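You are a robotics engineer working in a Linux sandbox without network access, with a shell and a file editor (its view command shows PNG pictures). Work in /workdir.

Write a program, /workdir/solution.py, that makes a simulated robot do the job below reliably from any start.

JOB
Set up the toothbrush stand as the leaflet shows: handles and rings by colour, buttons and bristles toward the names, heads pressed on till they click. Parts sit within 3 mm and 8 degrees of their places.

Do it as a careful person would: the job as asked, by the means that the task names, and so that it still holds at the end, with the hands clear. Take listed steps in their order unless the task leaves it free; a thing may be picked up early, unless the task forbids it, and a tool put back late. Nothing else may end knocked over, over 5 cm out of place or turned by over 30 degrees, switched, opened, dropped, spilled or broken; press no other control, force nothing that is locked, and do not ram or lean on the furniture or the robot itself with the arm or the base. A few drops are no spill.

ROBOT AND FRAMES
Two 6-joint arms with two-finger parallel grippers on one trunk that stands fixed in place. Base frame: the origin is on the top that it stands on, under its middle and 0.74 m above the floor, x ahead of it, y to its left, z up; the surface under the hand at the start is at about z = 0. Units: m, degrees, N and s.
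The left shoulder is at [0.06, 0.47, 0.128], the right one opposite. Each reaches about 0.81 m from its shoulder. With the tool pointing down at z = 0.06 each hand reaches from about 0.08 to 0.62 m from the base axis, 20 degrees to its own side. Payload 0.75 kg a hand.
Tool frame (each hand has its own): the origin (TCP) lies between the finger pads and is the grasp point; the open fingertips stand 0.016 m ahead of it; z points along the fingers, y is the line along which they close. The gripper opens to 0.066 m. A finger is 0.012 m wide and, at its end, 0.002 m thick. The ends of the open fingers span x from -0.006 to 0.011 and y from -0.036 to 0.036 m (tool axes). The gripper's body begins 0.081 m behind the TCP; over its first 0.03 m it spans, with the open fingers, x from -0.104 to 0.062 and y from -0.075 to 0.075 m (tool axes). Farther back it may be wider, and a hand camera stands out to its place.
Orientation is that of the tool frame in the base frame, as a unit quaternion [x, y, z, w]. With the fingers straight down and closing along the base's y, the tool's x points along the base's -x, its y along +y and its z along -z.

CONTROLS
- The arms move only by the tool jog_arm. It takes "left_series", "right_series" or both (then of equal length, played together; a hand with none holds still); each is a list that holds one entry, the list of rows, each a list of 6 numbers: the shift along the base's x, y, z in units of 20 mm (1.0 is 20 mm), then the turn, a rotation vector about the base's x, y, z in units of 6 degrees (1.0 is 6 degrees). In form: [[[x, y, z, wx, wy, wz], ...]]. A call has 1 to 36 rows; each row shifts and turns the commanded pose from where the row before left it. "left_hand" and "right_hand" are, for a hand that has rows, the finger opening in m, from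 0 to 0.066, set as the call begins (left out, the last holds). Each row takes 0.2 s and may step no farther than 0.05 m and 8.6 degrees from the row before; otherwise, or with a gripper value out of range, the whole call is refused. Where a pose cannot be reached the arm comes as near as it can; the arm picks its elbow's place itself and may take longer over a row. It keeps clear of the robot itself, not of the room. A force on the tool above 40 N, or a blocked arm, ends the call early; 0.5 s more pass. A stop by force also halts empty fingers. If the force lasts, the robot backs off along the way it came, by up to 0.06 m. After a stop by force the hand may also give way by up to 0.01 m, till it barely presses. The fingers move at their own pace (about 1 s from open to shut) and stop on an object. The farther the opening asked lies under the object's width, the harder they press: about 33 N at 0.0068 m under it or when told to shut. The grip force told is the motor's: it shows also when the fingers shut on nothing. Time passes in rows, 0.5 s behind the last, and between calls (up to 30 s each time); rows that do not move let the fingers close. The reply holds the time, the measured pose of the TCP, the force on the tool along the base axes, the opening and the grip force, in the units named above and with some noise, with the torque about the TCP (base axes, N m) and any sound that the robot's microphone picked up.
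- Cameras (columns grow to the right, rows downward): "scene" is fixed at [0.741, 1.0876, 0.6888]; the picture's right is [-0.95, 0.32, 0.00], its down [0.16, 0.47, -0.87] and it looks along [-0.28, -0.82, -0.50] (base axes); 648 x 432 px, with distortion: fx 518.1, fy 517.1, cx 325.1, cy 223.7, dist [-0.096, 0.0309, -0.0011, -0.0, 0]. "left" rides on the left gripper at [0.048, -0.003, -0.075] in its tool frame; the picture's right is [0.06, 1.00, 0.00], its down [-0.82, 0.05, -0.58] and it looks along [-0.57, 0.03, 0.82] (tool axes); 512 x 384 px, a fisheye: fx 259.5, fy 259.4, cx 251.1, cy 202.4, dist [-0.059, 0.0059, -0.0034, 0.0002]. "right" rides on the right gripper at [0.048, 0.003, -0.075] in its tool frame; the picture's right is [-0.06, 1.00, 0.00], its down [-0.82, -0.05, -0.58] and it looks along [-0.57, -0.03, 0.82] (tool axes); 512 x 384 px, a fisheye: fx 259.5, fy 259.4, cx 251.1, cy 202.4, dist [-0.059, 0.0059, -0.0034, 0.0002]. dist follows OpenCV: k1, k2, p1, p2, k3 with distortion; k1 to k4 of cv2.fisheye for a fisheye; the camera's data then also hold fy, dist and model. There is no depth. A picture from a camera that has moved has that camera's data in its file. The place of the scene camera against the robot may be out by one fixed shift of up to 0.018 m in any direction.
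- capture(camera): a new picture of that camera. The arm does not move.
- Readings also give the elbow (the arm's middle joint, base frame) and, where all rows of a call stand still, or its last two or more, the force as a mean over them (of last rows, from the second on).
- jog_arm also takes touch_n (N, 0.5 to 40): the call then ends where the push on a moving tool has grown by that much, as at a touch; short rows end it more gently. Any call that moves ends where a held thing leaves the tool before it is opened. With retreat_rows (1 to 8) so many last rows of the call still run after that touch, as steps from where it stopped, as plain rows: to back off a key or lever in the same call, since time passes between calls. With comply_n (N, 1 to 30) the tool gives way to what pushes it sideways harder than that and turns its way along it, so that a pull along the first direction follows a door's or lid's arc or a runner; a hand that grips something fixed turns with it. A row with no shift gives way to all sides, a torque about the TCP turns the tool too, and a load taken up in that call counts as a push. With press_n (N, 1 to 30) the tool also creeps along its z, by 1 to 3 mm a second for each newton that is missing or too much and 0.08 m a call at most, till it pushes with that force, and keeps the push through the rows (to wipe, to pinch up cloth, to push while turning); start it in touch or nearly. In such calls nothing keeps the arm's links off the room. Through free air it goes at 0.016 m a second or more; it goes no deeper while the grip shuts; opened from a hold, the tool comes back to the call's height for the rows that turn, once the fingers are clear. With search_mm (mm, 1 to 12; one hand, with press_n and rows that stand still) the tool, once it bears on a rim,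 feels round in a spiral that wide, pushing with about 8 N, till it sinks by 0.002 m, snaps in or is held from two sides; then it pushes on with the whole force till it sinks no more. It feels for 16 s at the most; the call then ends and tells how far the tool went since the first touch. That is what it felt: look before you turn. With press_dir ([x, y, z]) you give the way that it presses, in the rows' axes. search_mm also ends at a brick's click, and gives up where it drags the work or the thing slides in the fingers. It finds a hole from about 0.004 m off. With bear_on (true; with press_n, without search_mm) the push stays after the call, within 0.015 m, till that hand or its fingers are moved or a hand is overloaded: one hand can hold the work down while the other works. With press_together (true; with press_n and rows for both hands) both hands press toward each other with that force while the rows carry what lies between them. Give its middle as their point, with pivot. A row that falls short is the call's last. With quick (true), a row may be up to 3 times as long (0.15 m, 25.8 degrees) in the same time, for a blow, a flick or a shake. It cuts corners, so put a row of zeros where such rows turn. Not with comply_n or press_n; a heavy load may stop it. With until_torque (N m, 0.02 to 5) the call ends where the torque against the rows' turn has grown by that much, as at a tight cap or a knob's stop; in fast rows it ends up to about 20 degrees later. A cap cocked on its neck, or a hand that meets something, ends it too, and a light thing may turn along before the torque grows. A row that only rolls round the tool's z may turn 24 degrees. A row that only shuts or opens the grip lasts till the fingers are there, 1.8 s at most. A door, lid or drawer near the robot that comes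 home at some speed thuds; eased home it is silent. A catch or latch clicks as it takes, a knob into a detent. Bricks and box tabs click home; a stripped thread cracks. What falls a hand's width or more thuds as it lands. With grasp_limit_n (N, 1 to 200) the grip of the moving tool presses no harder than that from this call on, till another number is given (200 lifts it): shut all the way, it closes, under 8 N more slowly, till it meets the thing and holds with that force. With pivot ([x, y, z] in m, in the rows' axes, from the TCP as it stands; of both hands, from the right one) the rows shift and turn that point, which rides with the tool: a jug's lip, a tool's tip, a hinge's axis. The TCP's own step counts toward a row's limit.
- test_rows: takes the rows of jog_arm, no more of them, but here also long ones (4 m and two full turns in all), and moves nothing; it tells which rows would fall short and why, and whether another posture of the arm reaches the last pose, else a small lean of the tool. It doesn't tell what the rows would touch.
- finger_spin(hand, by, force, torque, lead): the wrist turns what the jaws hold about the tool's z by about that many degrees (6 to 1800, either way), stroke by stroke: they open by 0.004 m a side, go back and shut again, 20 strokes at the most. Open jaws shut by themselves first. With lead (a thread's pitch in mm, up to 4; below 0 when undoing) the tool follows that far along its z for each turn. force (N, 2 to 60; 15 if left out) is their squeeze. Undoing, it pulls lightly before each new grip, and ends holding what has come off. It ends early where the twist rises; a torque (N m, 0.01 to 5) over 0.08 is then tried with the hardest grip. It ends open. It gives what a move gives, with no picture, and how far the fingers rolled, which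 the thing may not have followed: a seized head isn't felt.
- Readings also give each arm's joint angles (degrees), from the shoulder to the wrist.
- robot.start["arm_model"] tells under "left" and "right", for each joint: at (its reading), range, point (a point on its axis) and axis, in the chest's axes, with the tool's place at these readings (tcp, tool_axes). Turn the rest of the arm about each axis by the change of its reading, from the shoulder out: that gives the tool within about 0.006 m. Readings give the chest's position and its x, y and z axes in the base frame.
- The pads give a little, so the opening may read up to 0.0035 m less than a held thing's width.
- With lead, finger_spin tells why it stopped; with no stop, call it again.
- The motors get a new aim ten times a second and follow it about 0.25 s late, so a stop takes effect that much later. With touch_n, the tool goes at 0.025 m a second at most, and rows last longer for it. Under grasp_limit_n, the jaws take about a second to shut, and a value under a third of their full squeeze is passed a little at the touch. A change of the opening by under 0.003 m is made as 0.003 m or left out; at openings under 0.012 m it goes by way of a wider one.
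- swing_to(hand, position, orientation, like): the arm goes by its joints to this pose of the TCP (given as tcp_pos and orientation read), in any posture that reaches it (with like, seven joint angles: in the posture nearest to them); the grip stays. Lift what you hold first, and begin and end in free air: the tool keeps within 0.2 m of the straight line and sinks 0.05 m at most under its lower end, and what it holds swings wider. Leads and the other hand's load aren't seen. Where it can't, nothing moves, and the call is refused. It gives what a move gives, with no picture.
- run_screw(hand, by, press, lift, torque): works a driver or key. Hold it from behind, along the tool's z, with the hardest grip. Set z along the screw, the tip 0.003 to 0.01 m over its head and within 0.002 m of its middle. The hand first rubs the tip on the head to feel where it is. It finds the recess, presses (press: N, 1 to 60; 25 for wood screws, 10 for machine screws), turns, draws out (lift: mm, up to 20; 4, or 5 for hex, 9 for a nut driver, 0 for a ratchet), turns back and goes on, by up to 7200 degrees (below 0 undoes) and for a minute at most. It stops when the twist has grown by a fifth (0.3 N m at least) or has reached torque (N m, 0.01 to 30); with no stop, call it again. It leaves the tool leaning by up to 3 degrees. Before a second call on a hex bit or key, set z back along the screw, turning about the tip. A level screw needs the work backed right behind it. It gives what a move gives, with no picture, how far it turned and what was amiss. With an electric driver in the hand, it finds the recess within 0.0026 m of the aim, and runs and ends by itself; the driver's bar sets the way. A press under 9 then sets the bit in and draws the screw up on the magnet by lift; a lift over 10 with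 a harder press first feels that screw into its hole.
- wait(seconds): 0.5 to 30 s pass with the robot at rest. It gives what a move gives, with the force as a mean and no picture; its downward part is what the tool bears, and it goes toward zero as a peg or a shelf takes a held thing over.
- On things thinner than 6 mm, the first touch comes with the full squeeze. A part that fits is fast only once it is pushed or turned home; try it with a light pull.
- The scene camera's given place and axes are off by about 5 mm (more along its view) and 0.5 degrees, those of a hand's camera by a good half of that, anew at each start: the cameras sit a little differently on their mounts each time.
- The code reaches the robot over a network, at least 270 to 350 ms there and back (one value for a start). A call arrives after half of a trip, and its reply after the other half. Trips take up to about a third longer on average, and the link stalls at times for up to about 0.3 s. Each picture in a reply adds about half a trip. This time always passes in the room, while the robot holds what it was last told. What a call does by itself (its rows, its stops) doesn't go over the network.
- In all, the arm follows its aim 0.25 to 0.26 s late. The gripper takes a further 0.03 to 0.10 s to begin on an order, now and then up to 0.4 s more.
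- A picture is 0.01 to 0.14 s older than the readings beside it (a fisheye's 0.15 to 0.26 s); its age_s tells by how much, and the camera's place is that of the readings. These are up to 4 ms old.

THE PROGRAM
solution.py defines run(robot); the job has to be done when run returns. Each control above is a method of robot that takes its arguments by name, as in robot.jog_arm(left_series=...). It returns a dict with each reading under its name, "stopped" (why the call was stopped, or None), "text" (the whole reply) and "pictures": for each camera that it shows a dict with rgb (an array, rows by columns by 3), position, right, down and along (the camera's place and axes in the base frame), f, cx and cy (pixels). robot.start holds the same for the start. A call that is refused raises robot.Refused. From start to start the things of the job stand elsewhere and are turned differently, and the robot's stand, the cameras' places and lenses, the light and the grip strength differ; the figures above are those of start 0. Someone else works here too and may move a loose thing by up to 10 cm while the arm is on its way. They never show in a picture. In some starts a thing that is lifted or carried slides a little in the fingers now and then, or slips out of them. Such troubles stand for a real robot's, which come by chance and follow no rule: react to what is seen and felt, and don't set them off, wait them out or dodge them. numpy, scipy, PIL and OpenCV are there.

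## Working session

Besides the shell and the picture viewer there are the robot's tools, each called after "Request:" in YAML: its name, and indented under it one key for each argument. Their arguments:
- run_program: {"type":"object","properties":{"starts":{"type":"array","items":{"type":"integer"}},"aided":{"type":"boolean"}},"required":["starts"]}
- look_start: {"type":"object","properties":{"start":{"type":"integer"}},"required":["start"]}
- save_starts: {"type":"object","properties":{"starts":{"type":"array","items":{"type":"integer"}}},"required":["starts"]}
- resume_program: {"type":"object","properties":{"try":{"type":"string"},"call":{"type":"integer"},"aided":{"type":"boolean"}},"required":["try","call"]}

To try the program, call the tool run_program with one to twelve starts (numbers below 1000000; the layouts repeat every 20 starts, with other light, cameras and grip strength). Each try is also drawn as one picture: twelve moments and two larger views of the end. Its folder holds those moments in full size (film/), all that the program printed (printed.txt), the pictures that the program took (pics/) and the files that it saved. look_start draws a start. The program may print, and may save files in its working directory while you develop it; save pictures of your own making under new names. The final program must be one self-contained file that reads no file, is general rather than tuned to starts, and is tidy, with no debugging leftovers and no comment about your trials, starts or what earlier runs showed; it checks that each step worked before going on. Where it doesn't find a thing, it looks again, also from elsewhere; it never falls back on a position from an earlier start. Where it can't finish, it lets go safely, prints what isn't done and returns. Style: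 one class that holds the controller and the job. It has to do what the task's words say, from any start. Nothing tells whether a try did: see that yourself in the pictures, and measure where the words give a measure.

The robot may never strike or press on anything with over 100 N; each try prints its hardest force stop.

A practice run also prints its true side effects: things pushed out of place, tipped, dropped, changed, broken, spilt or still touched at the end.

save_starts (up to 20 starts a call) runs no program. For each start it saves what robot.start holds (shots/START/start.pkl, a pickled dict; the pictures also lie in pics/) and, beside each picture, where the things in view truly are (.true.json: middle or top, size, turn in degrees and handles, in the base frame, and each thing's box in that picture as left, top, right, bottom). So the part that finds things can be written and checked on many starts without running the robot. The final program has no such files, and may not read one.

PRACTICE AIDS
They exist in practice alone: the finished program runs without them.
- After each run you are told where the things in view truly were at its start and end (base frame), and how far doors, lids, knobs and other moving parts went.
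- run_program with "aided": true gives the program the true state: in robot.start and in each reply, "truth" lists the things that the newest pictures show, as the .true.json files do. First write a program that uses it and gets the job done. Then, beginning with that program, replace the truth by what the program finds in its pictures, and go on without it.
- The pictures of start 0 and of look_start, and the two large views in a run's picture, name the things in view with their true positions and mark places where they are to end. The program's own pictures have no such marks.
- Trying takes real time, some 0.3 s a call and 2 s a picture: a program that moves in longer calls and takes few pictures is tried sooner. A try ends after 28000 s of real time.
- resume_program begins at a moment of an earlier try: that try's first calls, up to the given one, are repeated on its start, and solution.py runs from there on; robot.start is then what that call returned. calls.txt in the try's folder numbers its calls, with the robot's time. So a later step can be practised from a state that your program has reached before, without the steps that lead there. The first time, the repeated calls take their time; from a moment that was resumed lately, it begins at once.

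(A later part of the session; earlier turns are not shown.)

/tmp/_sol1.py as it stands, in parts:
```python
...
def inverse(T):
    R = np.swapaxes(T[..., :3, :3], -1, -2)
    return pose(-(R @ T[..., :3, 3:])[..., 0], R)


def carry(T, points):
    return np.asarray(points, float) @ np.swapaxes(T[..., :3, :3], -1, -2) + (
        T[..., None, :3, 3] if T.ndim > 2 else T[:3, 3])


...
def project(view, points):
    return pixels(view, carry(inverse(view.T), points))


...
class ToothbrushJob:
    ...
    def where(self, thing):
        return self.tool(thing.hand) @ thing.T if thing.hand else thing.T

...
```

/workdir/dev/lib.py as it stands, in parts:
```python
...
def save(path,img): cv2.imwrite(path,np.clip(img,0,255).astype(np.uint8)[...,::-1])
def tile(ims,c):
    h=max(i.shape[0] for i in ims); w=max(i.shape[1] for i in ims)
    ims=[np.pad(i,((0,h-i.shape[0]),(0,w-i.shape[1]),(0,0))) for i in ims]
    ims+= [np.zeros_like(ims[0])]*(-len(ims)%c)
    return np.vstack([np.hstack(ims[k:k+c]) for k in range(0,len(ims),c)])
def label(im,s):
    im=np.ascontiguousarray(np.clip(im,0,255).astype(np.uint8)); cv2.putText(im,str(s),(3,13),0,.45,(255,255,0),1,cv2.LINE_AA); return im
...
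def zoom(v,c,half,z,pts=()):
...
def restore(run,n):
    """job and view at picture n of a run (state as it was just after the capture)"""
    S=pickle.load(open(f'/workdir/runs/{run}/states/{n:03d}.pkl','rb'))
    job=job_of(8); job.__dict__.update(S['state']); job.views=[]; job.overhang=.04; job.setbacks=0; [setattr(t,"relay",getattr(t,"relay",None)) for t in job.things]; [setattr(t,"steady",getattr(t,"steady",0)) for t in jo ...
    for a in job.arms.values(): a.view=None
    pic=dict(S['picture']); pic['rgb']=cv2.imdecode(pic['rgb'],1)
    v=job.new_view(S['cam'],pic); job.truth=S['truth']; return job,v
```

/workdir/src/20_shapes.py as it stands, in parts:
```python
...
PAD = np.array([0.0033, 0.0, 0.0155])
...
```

```bash
cd /workdir; sed -n 332,420p runs/044_start225/trace.txt | cut -c1-220 | sed 's/stan:F([^)]*)//; s/ leaf:T//; s/ bloc:[TF]//'; grep -n "SETBACK\|plan " runs/044_start225/trace.txt | tail -24 | cut -c1-100 | head -8
```

```text
479 [1056s] put_aside tring
479 [1056s] bring bring
479 [1056s] study bring
   #140 l e[0,-1,0]y-0 boar:T bring:T(0.83,0.82,0.48,39,-1)e[2,2,-5]t0/50
   #141 l e[0,-1,0]y-0 boar:F yhand:F bring:F(1.00,1.00,0.73,71,8)e[2,1,-5]t0/50 yring:T head0:F head1:T
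   find bring True 2 score 0.82 [0.309 0.159 0.   ] e[1,1,-5]t0/50
   #142 l boar:T bring:T(1.00,0.99,0.22,22,-1)e[2,1,-5]t0/50 yring:T head2:F head3:F
   #143 l bring:T(1.00,0.89,0.38,25,-1)e[2,1,-5]t0/50 yring:T
   #144 r e[0,-1,0]y-0 boar:F bring:T(1.00,0.93,0.33,19,-1)e[2,0,-5]t0/50 yring:T head1:T
   find bring True 5 score 0.86 [0.311 0.159 0.006] e[1,0,0]t42/50
   in_place bring False [ 286.3 -121.6   49.9    0. ] 0 e[0,0,0]t50/50
   plan bring left final pitch -50 w 0.018 worth 0.66
493 [1091s] pick bring 
   #145 l e[0,-1,0]y-0 boar:F bring:F(1.00,1.00,0.80,53,2)e[0,0,0]t50/50 yring:T head2:F
   #146 l boar:F bring:F(1.00,1.00,0.80,69,4)e[0,0,0]t50/50 yring:T head0:F head2:F
   #147 l boar:F bring:F(1.00,1.00,0.78,85,18)e[0,0,-1]t50/50 yring:T head0:F head2:F
   shut 0.016 32.3
   #148 l bring*:F(0.49,1.00,0.85,66,1)e[1,0,0]t51/49q0.86/0.00 yring:F head2:F
   plan bring* left final pitch -51 w None worth 0.97
510 [1117s] fit_in bring* 
   #149 l thand:F bhand:F(0.70,0.86,0.72,99,7)e[0,-2,1]y0 phand:F bring*:F(0.46,1.00,0.86,68,2)e[0,-2,0]t11/13q0.89/0.00 bhand:+0~1.6 thand:-1~3.9
   #150 l e[0,-2,0]y-0 thand:F bhand:F(0.55,0.75,0.86,95,2)e[0,-2,1]y0 phand:F yhand:F tring:F bring*:F(0.43,1.00,0.82,65,1)e[0,-2,-1]t21/18q0.83/0.00
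   #151 l bhand:F(0.36,0.99,0.87,93,5)e[0,-2,1]y0 bring*:F(0.43,1.00,0.91,72,0)e[-1,-2,0]t1/3q0.92/0.00
517 [1143s] feel_in bring* 
   #152 l bhand:H(0.00,0.00)e[0,-2,1]y0 bring*:F(0.46,1.00,0.88,70,0)e[0,-3,0]t1/3q0.90/0.00
      520 touch F0 aside [ 1.8 -0.9] above 9.5 lean 0.8 yaw 0.0 miss [ 1.8 -0.9  6.5] [1.1, -0.1, 2.2] 0.016
      521 touch F0 aside [ 1.7 -1.6] above 15.8 lean 0.9 yaw 0.0 miss [-0.1 -0.7  2.8] [-13.4, 8.6, -1.5] 0.016
   #153 l bhand:H(0.00,0.00)e[0,-2,1]y0 bring*:F(0.46,1.00,0.76,60,1)e[0,-3,0]t1/3q0.78/0.00
      524 touch F0 aside [ 1.5 -0.4] above 8.2 lean 0.7 yaw 0.0 miss [ 1.7 -0.5  5.2] [-0.2, -0.5, 3.1] 0.016
      525 touch F0 aside [ 1.9 -0.4] above 7.2 lean 0.7 yaw 0.0 miss [ 0.5  0.1 -5.8] [3.9, -3.4, 0.7] 0.016
   #154 l thand:F bhand:H(0.00,0.00)e[-1,-2,1]y0 tring:F bring*:F(0.40,0.96,0.79,62,2)e[0,-3,-1]t1/2q0.82/0.00
      529 touch F0 aside [ 1.9 -1.4] above 8.6 lean 0.5 yaw 0.0 miss [ 2.3 -0.8  5.6] [1.4, -0.9, 2.4] 0.016
      530 touch F0 aside [ 2.4 -2.1] above 12.9 lean 0.6 yaw 0.0 miss [ 0.6 -0.7 -0.1] [-9.9, 6.5, -2.4] 0.016
   #155 l bhand:H(0.00,0.00)e[0,-2,1]y0 bring*:F(0.43,1.00,0.77,61,0)e[-1,-3,0]t1/3q0.82/0.00
      535 touch F0 aside [1.3 0.4] above 5.5 lean 1.2 yaw 0.0 miss [ 1.4 -1.   2.5] [-6.4, 4.0, 0.8] 0.016
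      536 touch F0 aside [ 3.1 -2. ] above 4.7 lean 0.6 yaw 0.0 miss [ 1.8 -2.4  6.2] [4.8, -3.6, 4.7] 0.016
      537 touch F0 aside [ 2.8 -2.1] above 13.8 lean 0.6 yaw 0.0 miss [-0.3 -0.1  0.8] [-13.6, 9.5, -1.7] 0.016
   #156 l bhand:H(0.00,0.00)e[0,-2,1]y-2 bring*:F(0.49,1.00,0.77,59,1)e[0,-2,1]t4/2q0.81/0.00
      543 touch F0 aside [ 0.1 -2.6] above 5.4 lean 0.8 yaw 0.0 miss [ 1.1 -1.2  2.4] [8.0, -6.5, 3.3] 0.016
      544 touch F0 aside [ 0.5 -3. ] above 5.5 lean 1.2 yaw 0.0 miss [ 0.4 -0.4  7.1] [2.3, -1.5, 3.9] 0.016
      545 touch F0 aside [-1.1 -2.6] above 5.3 lean 0.6 yaw 0.0 miss [-1.6  0.4 -7.7] [-3.0, 1.1, -0.9] 0.016
   #157 l thand:F bhand:H(0.00,0.00)e[0,0,1]y0 tring:F bring*:F(0.38,1.00,0.69,54,2)e[-1,-2,1]t0/5q0.64/0.74
      551 touch F0 aside [-1.2 -0.7] above 7.1 lean 1.3 yaw 0.0 miss [0.5 0.3 4.1] [4.2, -2.5, 2.9] 0.016
      552 touch F0 aside [-2.1 -0.2] above 10.7 lean 1.2 yaw 0.0 miss [-0.9  0.4 -2.3] [-9.9, 6.9, -2.8] 0.016
   #158 l thand:F bhand:H(0.00,0.00)e[-1,-2,1]y0 tring:F bring*:F(0.46,1.00,0.73,57,2)e[0,-2,1]t1/4q0.69/0.72
      558 touch F0 aside [-0.4  1.3] above 5.5 lean 2.0 yaw 0.0 miss [ 0.5 -0.5  2.5] [4.6, -3.9, 2.7] 0.016
      559 touch F0 aside [ 0.6 -0.8] above 5.8 lean 1.7 yaw 0.0 miss [ 1.  -2.1  7.3] [9.7, -5.9, 6.5] 0.016
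      560 touch F0 aside [-0.3 -0.9] above 11.2 lean 1.5 yaw 0.0 miss [-0.9 -0.1 -1.8] [-9.2, 5.8, -1.9] 0.016
   #159 l bhand:H(0.00,0.00)e[0,-2,1]y-2 bring*:F(0.49,1.00,0.73,57,1)e[0,-2,0]t2/4q0.70/0.00
      566 touch F0 aside [-1.5 -3.5] above 10.2 lean 1.4 yaw 0.0 miss [ 0.6 -1.9  7.2] [8.0, -5.7, 5.2] 0.016
      567 touch F0 aside [-2.1 -3.3] above 10.2 lean 1.1 yaw 0.0 miss [-0.6  0.2 -3. ] [-4.7, 3.4, -0.1] 0.016
   #160 l bhand:H(0.00,0.00)e[0,-1,1]y-2 bring*:F(0.49,1.00,0.79,63,1)e[-1,-1,1]t4/6q0.74/0.00
      570 touch F0 aside [-0.5 -3.9] above 10.6 lean 1.2 yaw 0.0 miss [ 0.7 -2.2  7.6] [5.8, -4.2, 5.1] 0.016
      571 touch F0 aside [-1.3 -3.3] above 11.6 lean 0.9 yaw 0.0 miss [-0.8  0.5 -2. ] [-10.1, 6.9, -2.8] 0.016
   #161 l bhand:H(0.00,0.00)e[0,-1,1]y-2 bring*:F(0.49,1.00,0.76,61,1)e[0,-2,1]t1/3q0.76/0.00
      575 touch F0 aside [-0.5  0.9] above 6.5 lean 1.2 yaw 0.0 miss [ 1.6 -0.6  3.5] [-1.0, -1.3, 1.9] 0.0156
      576 touch F0 aside [-1.3  1. ] above 13.3 lean 1.3 yaw 0.0 miss [-0.8  0.   0.3] [-11.4, 7.6, -2.0] 0.0156
   #162 l thand:F bhand:H(0.00,0.00)e[0,-2,1]y-2 tring:F bring*:F(0.44,1.00,0.65,50,2)e[0,-2,1]q0.65/0.74
      582 touch F0 aside [ 3.6 -0.9] above 10.9 lean 0.7 yaw 0.0 miss [ 0.6 -2.6  7.9] [8.7, -6.8, 8.3] 0.016
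      583 touch F0 aside [ 3.5 -0.2] above 12.4 lean 0.8 yaw 0.0 miss [-0.1  0.7 -1.5] [2.9, -1.5, 1.2] 0.0156
   #163 l thand:F bhand:H(0.00,0.00)e[-1,-2,1]y-2 tring:F bring*:F(0.43,1.00,0.65,50,1)e[0,-2,2]t1/2q0.67/0.72
      588 touch F0 aside [ 0.1 -5.7] above 11.1 lean 1.7 yaw 0.0 miss [ 2.9 -2.6  8.1] [10.1, -7.2, 7.9] 0.0156
      589 touch F0 aside [ 0.9 -5.6] above 11.8 lean 1.6 yaw 0.0 miss [ 0.8  0.  -2.3] [4.3, -1.5, 0.5] 0.0156
SETBACK 589 the blue ring does not go in
589 [1295s] recover
590 [1297s] bring bring*
   plan bring* left final pitch -52 w None worth 0.88
590 [1297s] fit_in bring* 
   #164 l thand:F bhand:F(0.68,0.80,0.86,119,6)e[0,-3,1]y-2 phand:F yhand:F tring:F bring*:F(0.55,1.00,0.83,64,1)e[0,-2,1]t9/6q0.87/0.00 bhand:+3~1.7 phand:-2~2.5 thand:-0~3.4
   #165 l e[0,-2,0]y-0 bhand:F(0.72,0.73,0.89,124,2)e[0,-3,1]y-2 phand:F yhand:F bring*:F(0.54,1.00,0.80,63,2)e[0,-2,0]t56/53q0.89/0.00
   #166 l bhand:F(0.29,0.96,0.71,59,8)e[0,-3,1]y-2 bring*:F(0.49,1.00,0.82,63,0)e[-1,-3,1]t1/3q0.86/0.00
597 [1317s] feel_in bring* 
   #167 l bhand:H(0.00,0.00)e[0,-3,1]y-2 bring*:F(0.49,1.00,0.84,65,0)e[-1,-2,0]t1/4q0.88/0.00
      602 touch F0 aside [-0.2 -0.7] above 5.1 lean 0.9 yaw 0.0 miss [-0.2 -0.7  2.1] [1.6, -0.4, 1.0] 0.0156
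      603 touch F0 aside [-0.5 -2.3] above 5.2 lean 1.6 yaw 0.0 miss [-0.3 -1.6  7.2] [-3.5, 2.8, 1.5] 0.016
      604 touch F0 aside [-0.  -2.6] above 15.6 lean 1.6 yaw 0.0 miss [ 0.5 -0.3  2.6] [-8.9, 7.4, -2.8] 0.0156
   #168 l bhand:H(0.00,0.00)e[0,-3,1]y-3 bring*:F(0.49,1.00,0.83,65,0)e[-1,-2,1]t2/5q0.82/0.00
      608 touch F0 aside [0.4 0.3] above 5.4 lean 0.5 yaw 0.0 miss [ 0.8 -0.1  2.4] [5.4, -4.8, 1.7] 0.0156
      609 touch F0 aside [ 0.8 -0.2] above 6.1 lean 0.9 yaw 0.0 miss [ 0.4 -0.5  7.7] [-2.2, 2.7, 2.3] 0.0156
      610 touch F0 aside [0.3 0.4] above 10.3 lean 0.3 yaw 0.0 miss [-0.5  0.6 -2.7] [-6.8, 6.4, -2.3] 0.0156
   #169 l thand:F bhand:H(0.00,0.00)e[0,-3,1]y-3 tring:F bring*:F(0.36,1.00,0.85,66,1)e[-1,-2,0]t0/4q0.85/0.00
      612 touch F0 aside [0.3 0.5] above 6.5 lean 0.4 yaw 0.0 miss [ 0.3 -0.2  3.5] [5.6, -3.7, 1.7] 0.0156
      613 touch F0 aside [-0.7  1.2] above 10.5 lean 0.3 yaw 0.0 miss [-1.   0.8 -2.5] [-6.9, 4.7, -1.9] 0.0156
   #170 l thand:F bhand:H(0.00,0.00)e[0,-3,1]y-3 tring:F bring*:F(0.42,1.00,0.73,57,1)e[-1,-2,1]t0/4q0.75/0.00
      615 touch F0 aside [0.3 0.8] above 4.9 lean 0.2 yaw 0.0 miss [ 0.7 -0.6  1.9] [6.5, -5.3, 1.0] 0.0156
      616 touch F0 aside [ 0.7 -1. ] above 4.9 lean 1.2 yaw 0.0 miss [ 0.4 -1.8  6.9] [10.2, -6.9, 6.1] 0.016
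      617 touch F0 aside [-1.  -0.6] above 9.4 lean 0.8 yaw 0.0 miss [-1.7  0.4 -3.7] [-5.6, 4.3, -2.0] 0.0156
   #171 l thand:F bhand:H(0.00,0.00)e[0,-2,1]y-5 tring:F bring*:F(0.43,1.00,0.83,64,0)e[-1,-2,0]t1/4q0.82/0.00
      620 touch F0 aside [-0.9 -1.3] above 8.7 lean 1.5 yaw 0.0 miss [ 0.7 -0.2  5.7] [4.3, -2.0, 1.7] 0.0156
350:   plan bring* left final pitch -51 w None worth 0.97
395:SETBACK 589 the blue ring does not go in
398:   plan bring* left final pitch -52 w None worth 0.88
445:SETBACK 657 the blue ring does not go in
448:SETBACK 658 no way to handle the blue ring
451:SETBACK 658 no way to handle the blue ring
454:SETBACK 658 no way to handle the blue ring
457:SETBACK 658 no way to handle the blue ring
```

```bash
cd /workdir; cat /tmp/v.py; grep -n "^PAD\|^FINGER" -A1 src/20_shapes.py | cut -c1-220; grep -n "^PROFILES" -A10 src/20_shapes.py | cut -c1-200; cat > /tmp/z.py <<'E'
exec(open('/workdir/dev/lib.py').read())
ims=[]
for n in (154,157,169):
    job,v=restore('044_start225',n); r=job.arms['left'].load; c=project(v,job.where(r)[:3,3])
    ims.append(label(zoom(v,c,(55,55),4),n))
    print(carry(inverse(r.T),PAD+np.array([[-.006,0,0],[.006,0,0]])))
save('/tmp/v.png',tile(ims,3))
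E
OMP_NUM_THREADS=1 python /tmp/z.py
```

```text
import sys; exec(open('/workdir/dev/lib.py').read())
run=sys.argv[1]; ims=[]
for n in sys.argv[2:]:
    job,v=restore(run,int(n)); ims.append(label(draw_things(job,v,1),n))
save('/tmp/v.png',tile(ims,min(3,len(ims))))
31:FINGER_EDGES = np.array([[[7.0, 0, 15.5], [-0.3, 0, 15.5]], [[-2.3, 0.2, 13.5], [-25.1, 6.6, -48.6]],
32-                         [[9.0, 3.6, 11.9], [16.4, 19.9, -25.5]]]) / 1000
33:FINGER_HULLS = [np.array(hull) / 1000 for hull in (
34-    [[8.3, 0, 15.5], [-1.6, 0, 15.5], [8.3, 2, 15.5], [-30, 7.5, -60], [19, 26, -39], [19, 6, -42], [-20, 35, -60]],
--
37:PAD = np.array([0.0033, 0.0, 0.0155])
38-
--
181:FINGER_BALLS = np.array([[0.4, 2, 13.5, 2], [6.2, 2, 13.5, 2], [-1, 3.5, 7, 3], [6.8, 3.5, 7, 3],
182-                         [-3, 6, -2, 4.5], [7, 6, -2, 4.5], [-5.5, 9.5, -14, 6.5], [7, 9.5, -14, 6.5],
20:PROFILES = {kind: np.array(profile) / 1000 for kind, profile in {
21-    'handle': [[0, 0], [14, 0], [14, 97.7], [9.55, 117.8], [4.75, 117.8], [4.75, 125.8], [1.9, 125.8], [1.9, 146.8],
22-               [1.1, 148], [0, 148]],
23-    'ring': [[5.9, 0], [9, 0], [9, 8], [5.9, 8], [5.9, 0]],
24-    'head': [[0, 0], [6.55, 0], [6.55, 6.3], [3.25, 41], [2.83, 56], [0, 56]],
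25-    'cup': [[0, 0], [24, 0], [24, 28], [27, 73.4], [25.7, 75], [24, 73.8], [21.5, 4], [0, 4]]}.items()}
26-# The plate and the bristles of a head, as boxes with rounded edges: middle, half size, rounding.
27-BRUSH = [(np.array([0, 0, 68]) / 1000, np.array([5.45, 2.7, 12]) / 1000, 0.0016),
28-         (np.array([0, -6.5, 68]) / 1000, np.array([4.7, 5, 10.35]) / 1000, 0.0005)]
29-
30-# Edges of a finger that stand out in the hand camera; y counts outward from half the opening.
[[ 0.0008  0.0002 -0.0039]
 [ 0.0082  0.0007  0.0054]]
[[ 0.0017  0.0002 -0.0049]
 [ 0.0087  0.0006  0.0049]]
[[ 0.0012  0.0002 -0.0044]
 [ 0.0084  0.0005  0.0052]]
```

View /tmp/v.png

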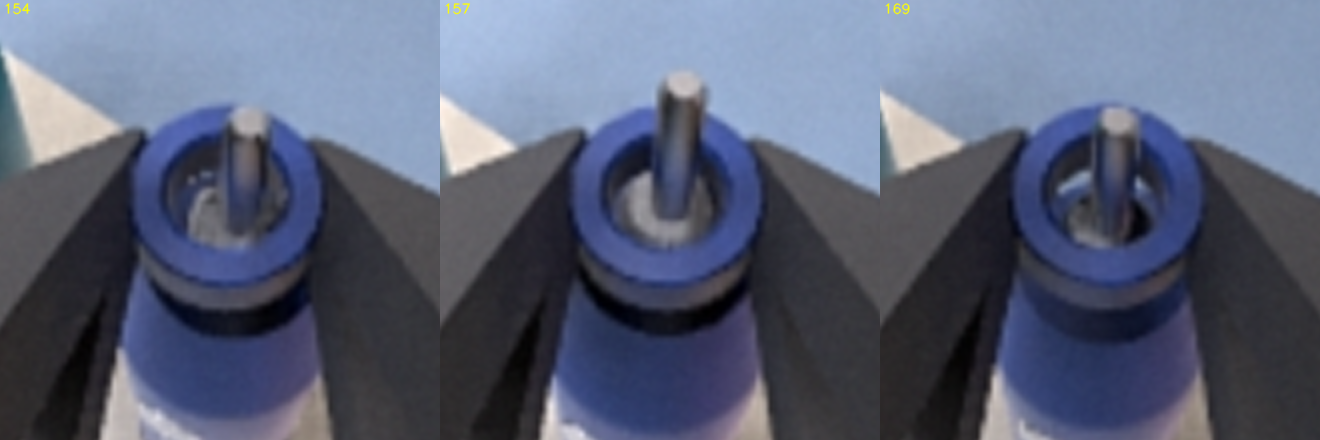

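```bash
cd /workdir; sed -n 106,215p runs/044_start228/trace.txt | cut -c1-200 | sed 's/stan:F([^)]*)e[^ ]*//; s/ leaf:T//; s/ bloc:[TF]//'
```

```text
   in_place phand False [295.9  -4.2   0.2  -4.5] 3 e[1,-1,0]y-0
   plan phand left final pitch 15 w 0.028 worth 1.50
118 [284s] pick phand 
   #40 l phand:F(0.73,0.87,0.93,123,1)e[1,-1,0]y-0
   #41 l phand:F(0.73,0.87,0.92,134,0)e[1,-1,0]y-0 phand:-6~5.1
   #42 l phand:F(0.73,0.92,0.91,141,2)e[1,-1,0]y-0 phand:-5~4.9
   shut 0.0266 33.1
   TEXT 131 ['stopped in row 15 (left hand): the held thing left the tool; the commanded pose is now the measured one']
SETBACK 131 the left arm was stopped: stopped in row 15 (left hand): the held thing left the tool; the commanded pose is now the measured one
131 [306s] recover
133 [309s] bring phand
   find phand True 1 score 0.89 [0.357 0.223 0.006] e[2,1,0]y-34
135 [312s] study phand
   #44 l phand:F(0.45,1.00,0.88,66,2)e[0,0,0]y-34
   #45 l phand:F(0.38,1.00,0.86,57,1)e[0,-1,0]y-34 yhand:F
   #46 l thand:F phand:F(0.38,1.00,0.95,60,0)e[0,-1,0]y-34 yhand:F
   #47 l phand:F(0.73,0.87,0.79,125,4)e[0,0,0]y-34
   #48 r phand:F(0.73,1.00,0.86,115,23)e[0,-1,0]y-4 yhand:F phand:+31~5.6 yhand:+7~6.1
   #49 r phand:F(0.73,1.00,0.94,107,16)e[0,-1,0]y-3 yhand:F phand:+1~3.7 yhand:+2~2.5
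   in_place phand False [294.2  -4.    0.2 -14.1] 2 e[0,-1,0]y-3
   plan phand left final pitch 15 w 0.028 worth 1.54
152 [356s] pick phand 
   #50 l phand:F(0.73,0.87,0.90,121,0)e[-1,-1,0]y-3
   #51 l phand:F(0.73,0.88,0.92,134,1)e[0,-1,0]y-2 yhand:F phand:+4~5.7
   #52 l phand:F(0.73,0.93,0.90,140,2)e[0,-1,0]y-1 phand:+4~5.7
   shut 0.0259 33.0
   #53 l phand*:F(0.78,0.99,0.92,152,5)e[0,-1,-1]y1q0.85/0.00 yhand:F phand*:+5~5.5
   plan phand* left final pitch 15 w None worth 1.21
169 [388s] fit_in phand* 
   #54 l  bhand:F phand*:F(0.77,0.94,0.93,153,1)e[-2,1,-1]y1t13/13q0.88/0.00 phand*:+2~5.7
   #55 l  phand*:F(0.79,0.93,0.90,147,0)e[-1,0,-1]y2q0.85/0.00 phand*:+2~5.7
174 [404s] feel_in phand* 
   #56 l  phand*:F(0.79,0.92,0.90,146,2)e[-2,0,-1]y2q0.83/0.00 phand*:+2~5.7
      180 touch F0 aside [0.2 0.6] above 14.1 lean 1.2 yaw 0.4 miss [ 0.2  0.6 -0.9] [2.0, -10.2, 0.9] 0.0259
      181 touch F0 aside [0.2 1.7] above 4.1 lean 1.4 yaw 0.0 miss [-0.1  1.  -3. ] [3.2, -13.4, 1.8] 0.0259
      182 touch F0 aside [0.6 1.8] above -0.0 lean 1.3 yaw -0.3 miss [0.4 1.1 2. ] [1.7, -12.0, 6.1] 0.0259
182 [421s] press_home phand*  
      183 touch F0 aside [0.6 1.9] above -0.0 lean 1.3 yaw -0.3 miss [ 0.   0.1 -0. ] [-0.5, 4.7, -4.1] 0.0259
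183 [422s] let_go phand*   stan
   #57 l  bhand:F phand:F phand:+3~6.0
186 [428s] study phand
   #58 r  boar:F bhand:F phand:F(0.58,1.00,0.89,130,8)e[-1,0,0]y0 phand:-3~1.6
   in_place phand True [ 0.5 -0.1  0.1 -2.2] 3 e[-1,0,0]y0
191 [440s] put_aside phand
191 [440s] bring yhand
191 [440s] study yhand
   in_place yhand False [326.   -3.9   0.2  16.3] 3 e[1,-1,0]y-1
   plan yhand left final pitch 45 w 0.028 worth 1.27
191 [440s] pick yhand 
   #59 l yhand:F(0.45,0.80,0.93,76,5)e[1,-1,0]y-1
   #60 l yhand:F(0.73,1.00,0.84,122,3)e[1,-1,0]y-1 yhand:+1~1.7
   #61 l yhand:F(0.73,1.00,0.74,125,2)e[1,-1,0]y-1 yhand:+1~1.7
   shut 0.0266 33.1
   #62 l yhand*:G(0.56,0.79,0.45,72,-1)e[4,0,32]y12t1/2q0.21/0.46
   plan yhand* left final pitch 46 w None worth 1.10
206 [469s] fit_in yhand* 
   #63 l  phand:F yhand*:G(0.56,0.81,0.46,72,-1)e[7,19,24]y7t36/33q0.31/0.55 bring:T phand:+7~6.3
   #64 l stan:H(0.00,0.00)e[-3,0,0]y-1 boar:F thand:F bhand:F phand:F yhand*:G(0.42,0.31,0.20,30,-1)e[13,11,34]y-3t2/13q0.23/0.40 bring:T phand:-6~5.0 bhand:+4~5.2 thand:+5~6.6
   #65 r  yhand*:G(0.68,0.60,0.33,47,-1)e[14,11,34]y-3t2/13q0.32/0.39 tring:F pring:F yring:T
   #66 r  bhand:F phand:F yhand*:G(0.53,0.54,0.23,35,-1)e[13,11,34]y-3t2/13q0.23/0.29 tring:F yring:T
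   #67 r stan:T(0.21,1.00,0.80,40,-1)e[-2,0,0]y-1 yhand*:G(0.40,0.99,0.33,36,-1)e[13,11,34]y-2t2/13q0.32/0.34
   #68 r  boar:F thand:F bhand:F phand:F yhand*:G(0.58,0.61,0.25,25,-1)e[13,10,34]y-2t2/13q0.24/0.32
   #69 r  boar:T thand:F bhand:F phand:F yhand*:G(0.55,0.41,0.32,30,-1)e[13,11,34]y-2t2/13q0.31/0.39
SETBACK 226 the yellow handle has moved in the fingers
226 [565s] recover
226 [565s] bring yhand*
   plan yhand* left relay [0.29 0.37] pitch 45 w None worth 0.70
226 [566s] set_down yhand* 
   #70 l yhand*:G(0.46,0.90,0.28,42,-1)e[-2,16,35]y1t1/5q0.28/0.33
   #71 r yhand*:F()e[2,3,34]y1t14/4q0.21/0.66
   #72 r yhand*:F()e[3,-1,1]y1t5/4q0.61/0.72 yhand*:-1~3.3
   plan yhand* left final pitch 52 w None worth 1.11
237 [617s] fit_in yhand* 
   #73 l  thand:F yhand*:G(0.56,1.00,0.34,36,-1)e[0,-1,2]y-2t44/41q0.30/0.42
   #74 l stan:H(0.00,0.00)e[-2,0,0]y-1 thand:F bhand:F phand:F yhand*:G(0.45,0.79,0.25,27,-1)e[-5,-6,3]y9t1/6q0.24/0.31 bring:F phand:-4~5.1 bhand:+4~5.5 thand:+5~6.8
   #75 r  phand:F yhand*:F()e[-2,-1,1]y8t6/6q0.29/0.75 tring:F pring:F yring:T
   #76 r  phand:F yhand*:F(0.85,1.00,0.89,122,9)e[-2,-1,1]y8t6/6q0.88/0.00 tring:T
249 [674s] feel_in yhand* 
   #77 l stan:H(0.00,0.00)e[-2,0,0]y-1 thand:F bhand:F phand:F yhand*:F(0.49,0.91,0.77,88,29)e[-2,-1,0]y3q0.80/0.00 bring:T yhand*:-8~2.6 phand:-4~5.3 bhand:+4~5.5 thand:+6~6.8
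      255 touch F0 aside [ 2.9 -1.9] above 19.9 lean 1.6 yaw 0.6 miss [ 2.9 -1.9  4.9] [-0.2, 7.5, 3.3] 0.0048
      256 touch F0 aside [ 3.2 -3.3] above 25.2 lean 1.8 yaw 0.2 miss [ 0.3 -1.4  0.2] [0.1, -19.0, 0.2] 0.0048
   #78 l stan:H(0.00,0.00)e[-2,0,0]y-1 thand:F bhand:F phand:F yhand*:F(0.46,0.90,0.84,97,12)e[-1,-1,0]y3q0.73/0.00 bring:T yhand*:-6~2.6 phand:+0~5.3 bhand:+5~5.7 thand:+7~6.8
      260 touch F0 aside [ 4.7 -2.8] above 20.0 lean 2.2 yaw -0.3 miss [ 4.6 -3.1  5. ] [-0.2, -8.4, 8.6] 0.0044
      261 touch F0 aside [ 5.1 -2.7] above 20.1 lean 2.1 yaw -0.9 miss [ 0.4  0.1 -4.9] [-0.1, -19.4, 0.8] 0.0044
   #79 l stan:H(0.00,0.00)e[-2,0,0]y-1 thand:F bhand:F phand:F yhand*:F(0.51,0.91,0.62,72,4)e[2,-1,0]y3t2/1q0.60/0.76 bring:F yhand*:-6~2.7 phand:-0~5.3 bhand:+5~5.7 thand:+6~6.9
SETBACK 267 the yellow handle slipped out
267 [711s] recover
269 [714s] bring yhand
   find yhand True 1 score 0.83 [ 0.18  -0.079  0.01 ] e[0,-2,0]y-65
273 [727s] study yhand
   #81 r  boar:F thand:F bhand:F phand:F yhand:F(0.63,1.00,0.77,112,4)e[-2,0,0]y-66 tring:F
   #82 r  boar:T thand:F bhand:F phand:F yhand:F(0.33,1.00,0.90,53,10)e[-2,0,0]y-66
   #83 r  boar:T bhand:F phand:F yhand:F(0.48,1.00,0.75,61,4)e[-2,0,0]y-65 tring:F pring:F yring:T
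   #84 r  boar:F phand:F yhand:F(0.69,0.87,0.76,102,8)e[-2,0,0]y3 tring:F bring:T yring:F head0:F head2:F yhand:+69~5.4
   #85 l  boar:F thand:F bhand:F phand:F yhand:F(0.29,1.00,0.93,56,13)e[-2,0,0]y-0 yhand:-4~1.9 phand:-0~1.7 bhand:-0~2.5 thand:-6~4.7
   #86 l  boar:T bhand:F phand:F yhand:F(0.33,1.00,0.96,64,9)e[-2,0,0]y-0 tring:F pring:F yring:T head1:F yhand:+0~1.9 phand:-3~3.8 bhand:-6~5.3
   in_place yhand False [ 0.7  0.2  0.1 -3.7] 3 e[-2,0,0]y-0
   plan yhand right final pitch 15 w 0.028 worth 1.77
290 [779s] pick yhand 
   #87 r  phand:F yhand:F(0.73,0.84,0.87,111,5)e[-2,0,0]y-0
   #88 r  bhand:F phand:F yhand:F(0.73,0.87,0.89,125,4)e[-2,0,0]y-0
   #89 r  bhand:F phand:F yhand:F(0.73,0.87,0.88,134,3)e[-2,0,0]y-0
   shut 0.027 32.6
   #90 r yhand*:F(0.54,0.83,0.85,109,3)e[-2,-1,0]y-0q0.83/0.00 tring:T
   plan yhand* right final pitch 14 w None worth 1.13
304 [804s] fit_in yhand* 
      305 touch F0 aside [-0.2 -0.9] above 0.0 lean 0.6 yaw -0.0 miss [-0.3 -0.2 -1.3] [-1.2, -0.5, -0.4] 0.027
305 [807s] press_home yhand*  
      306 touch F0 aside [-0.2 -0.9] above 0.0 lean 0.6 yaw 0.0 miss [-0.1 -0.  -0. ] [-0.2, -1.5, 0.8] 0.027
306 [808s] let_go yhand*   stan
```

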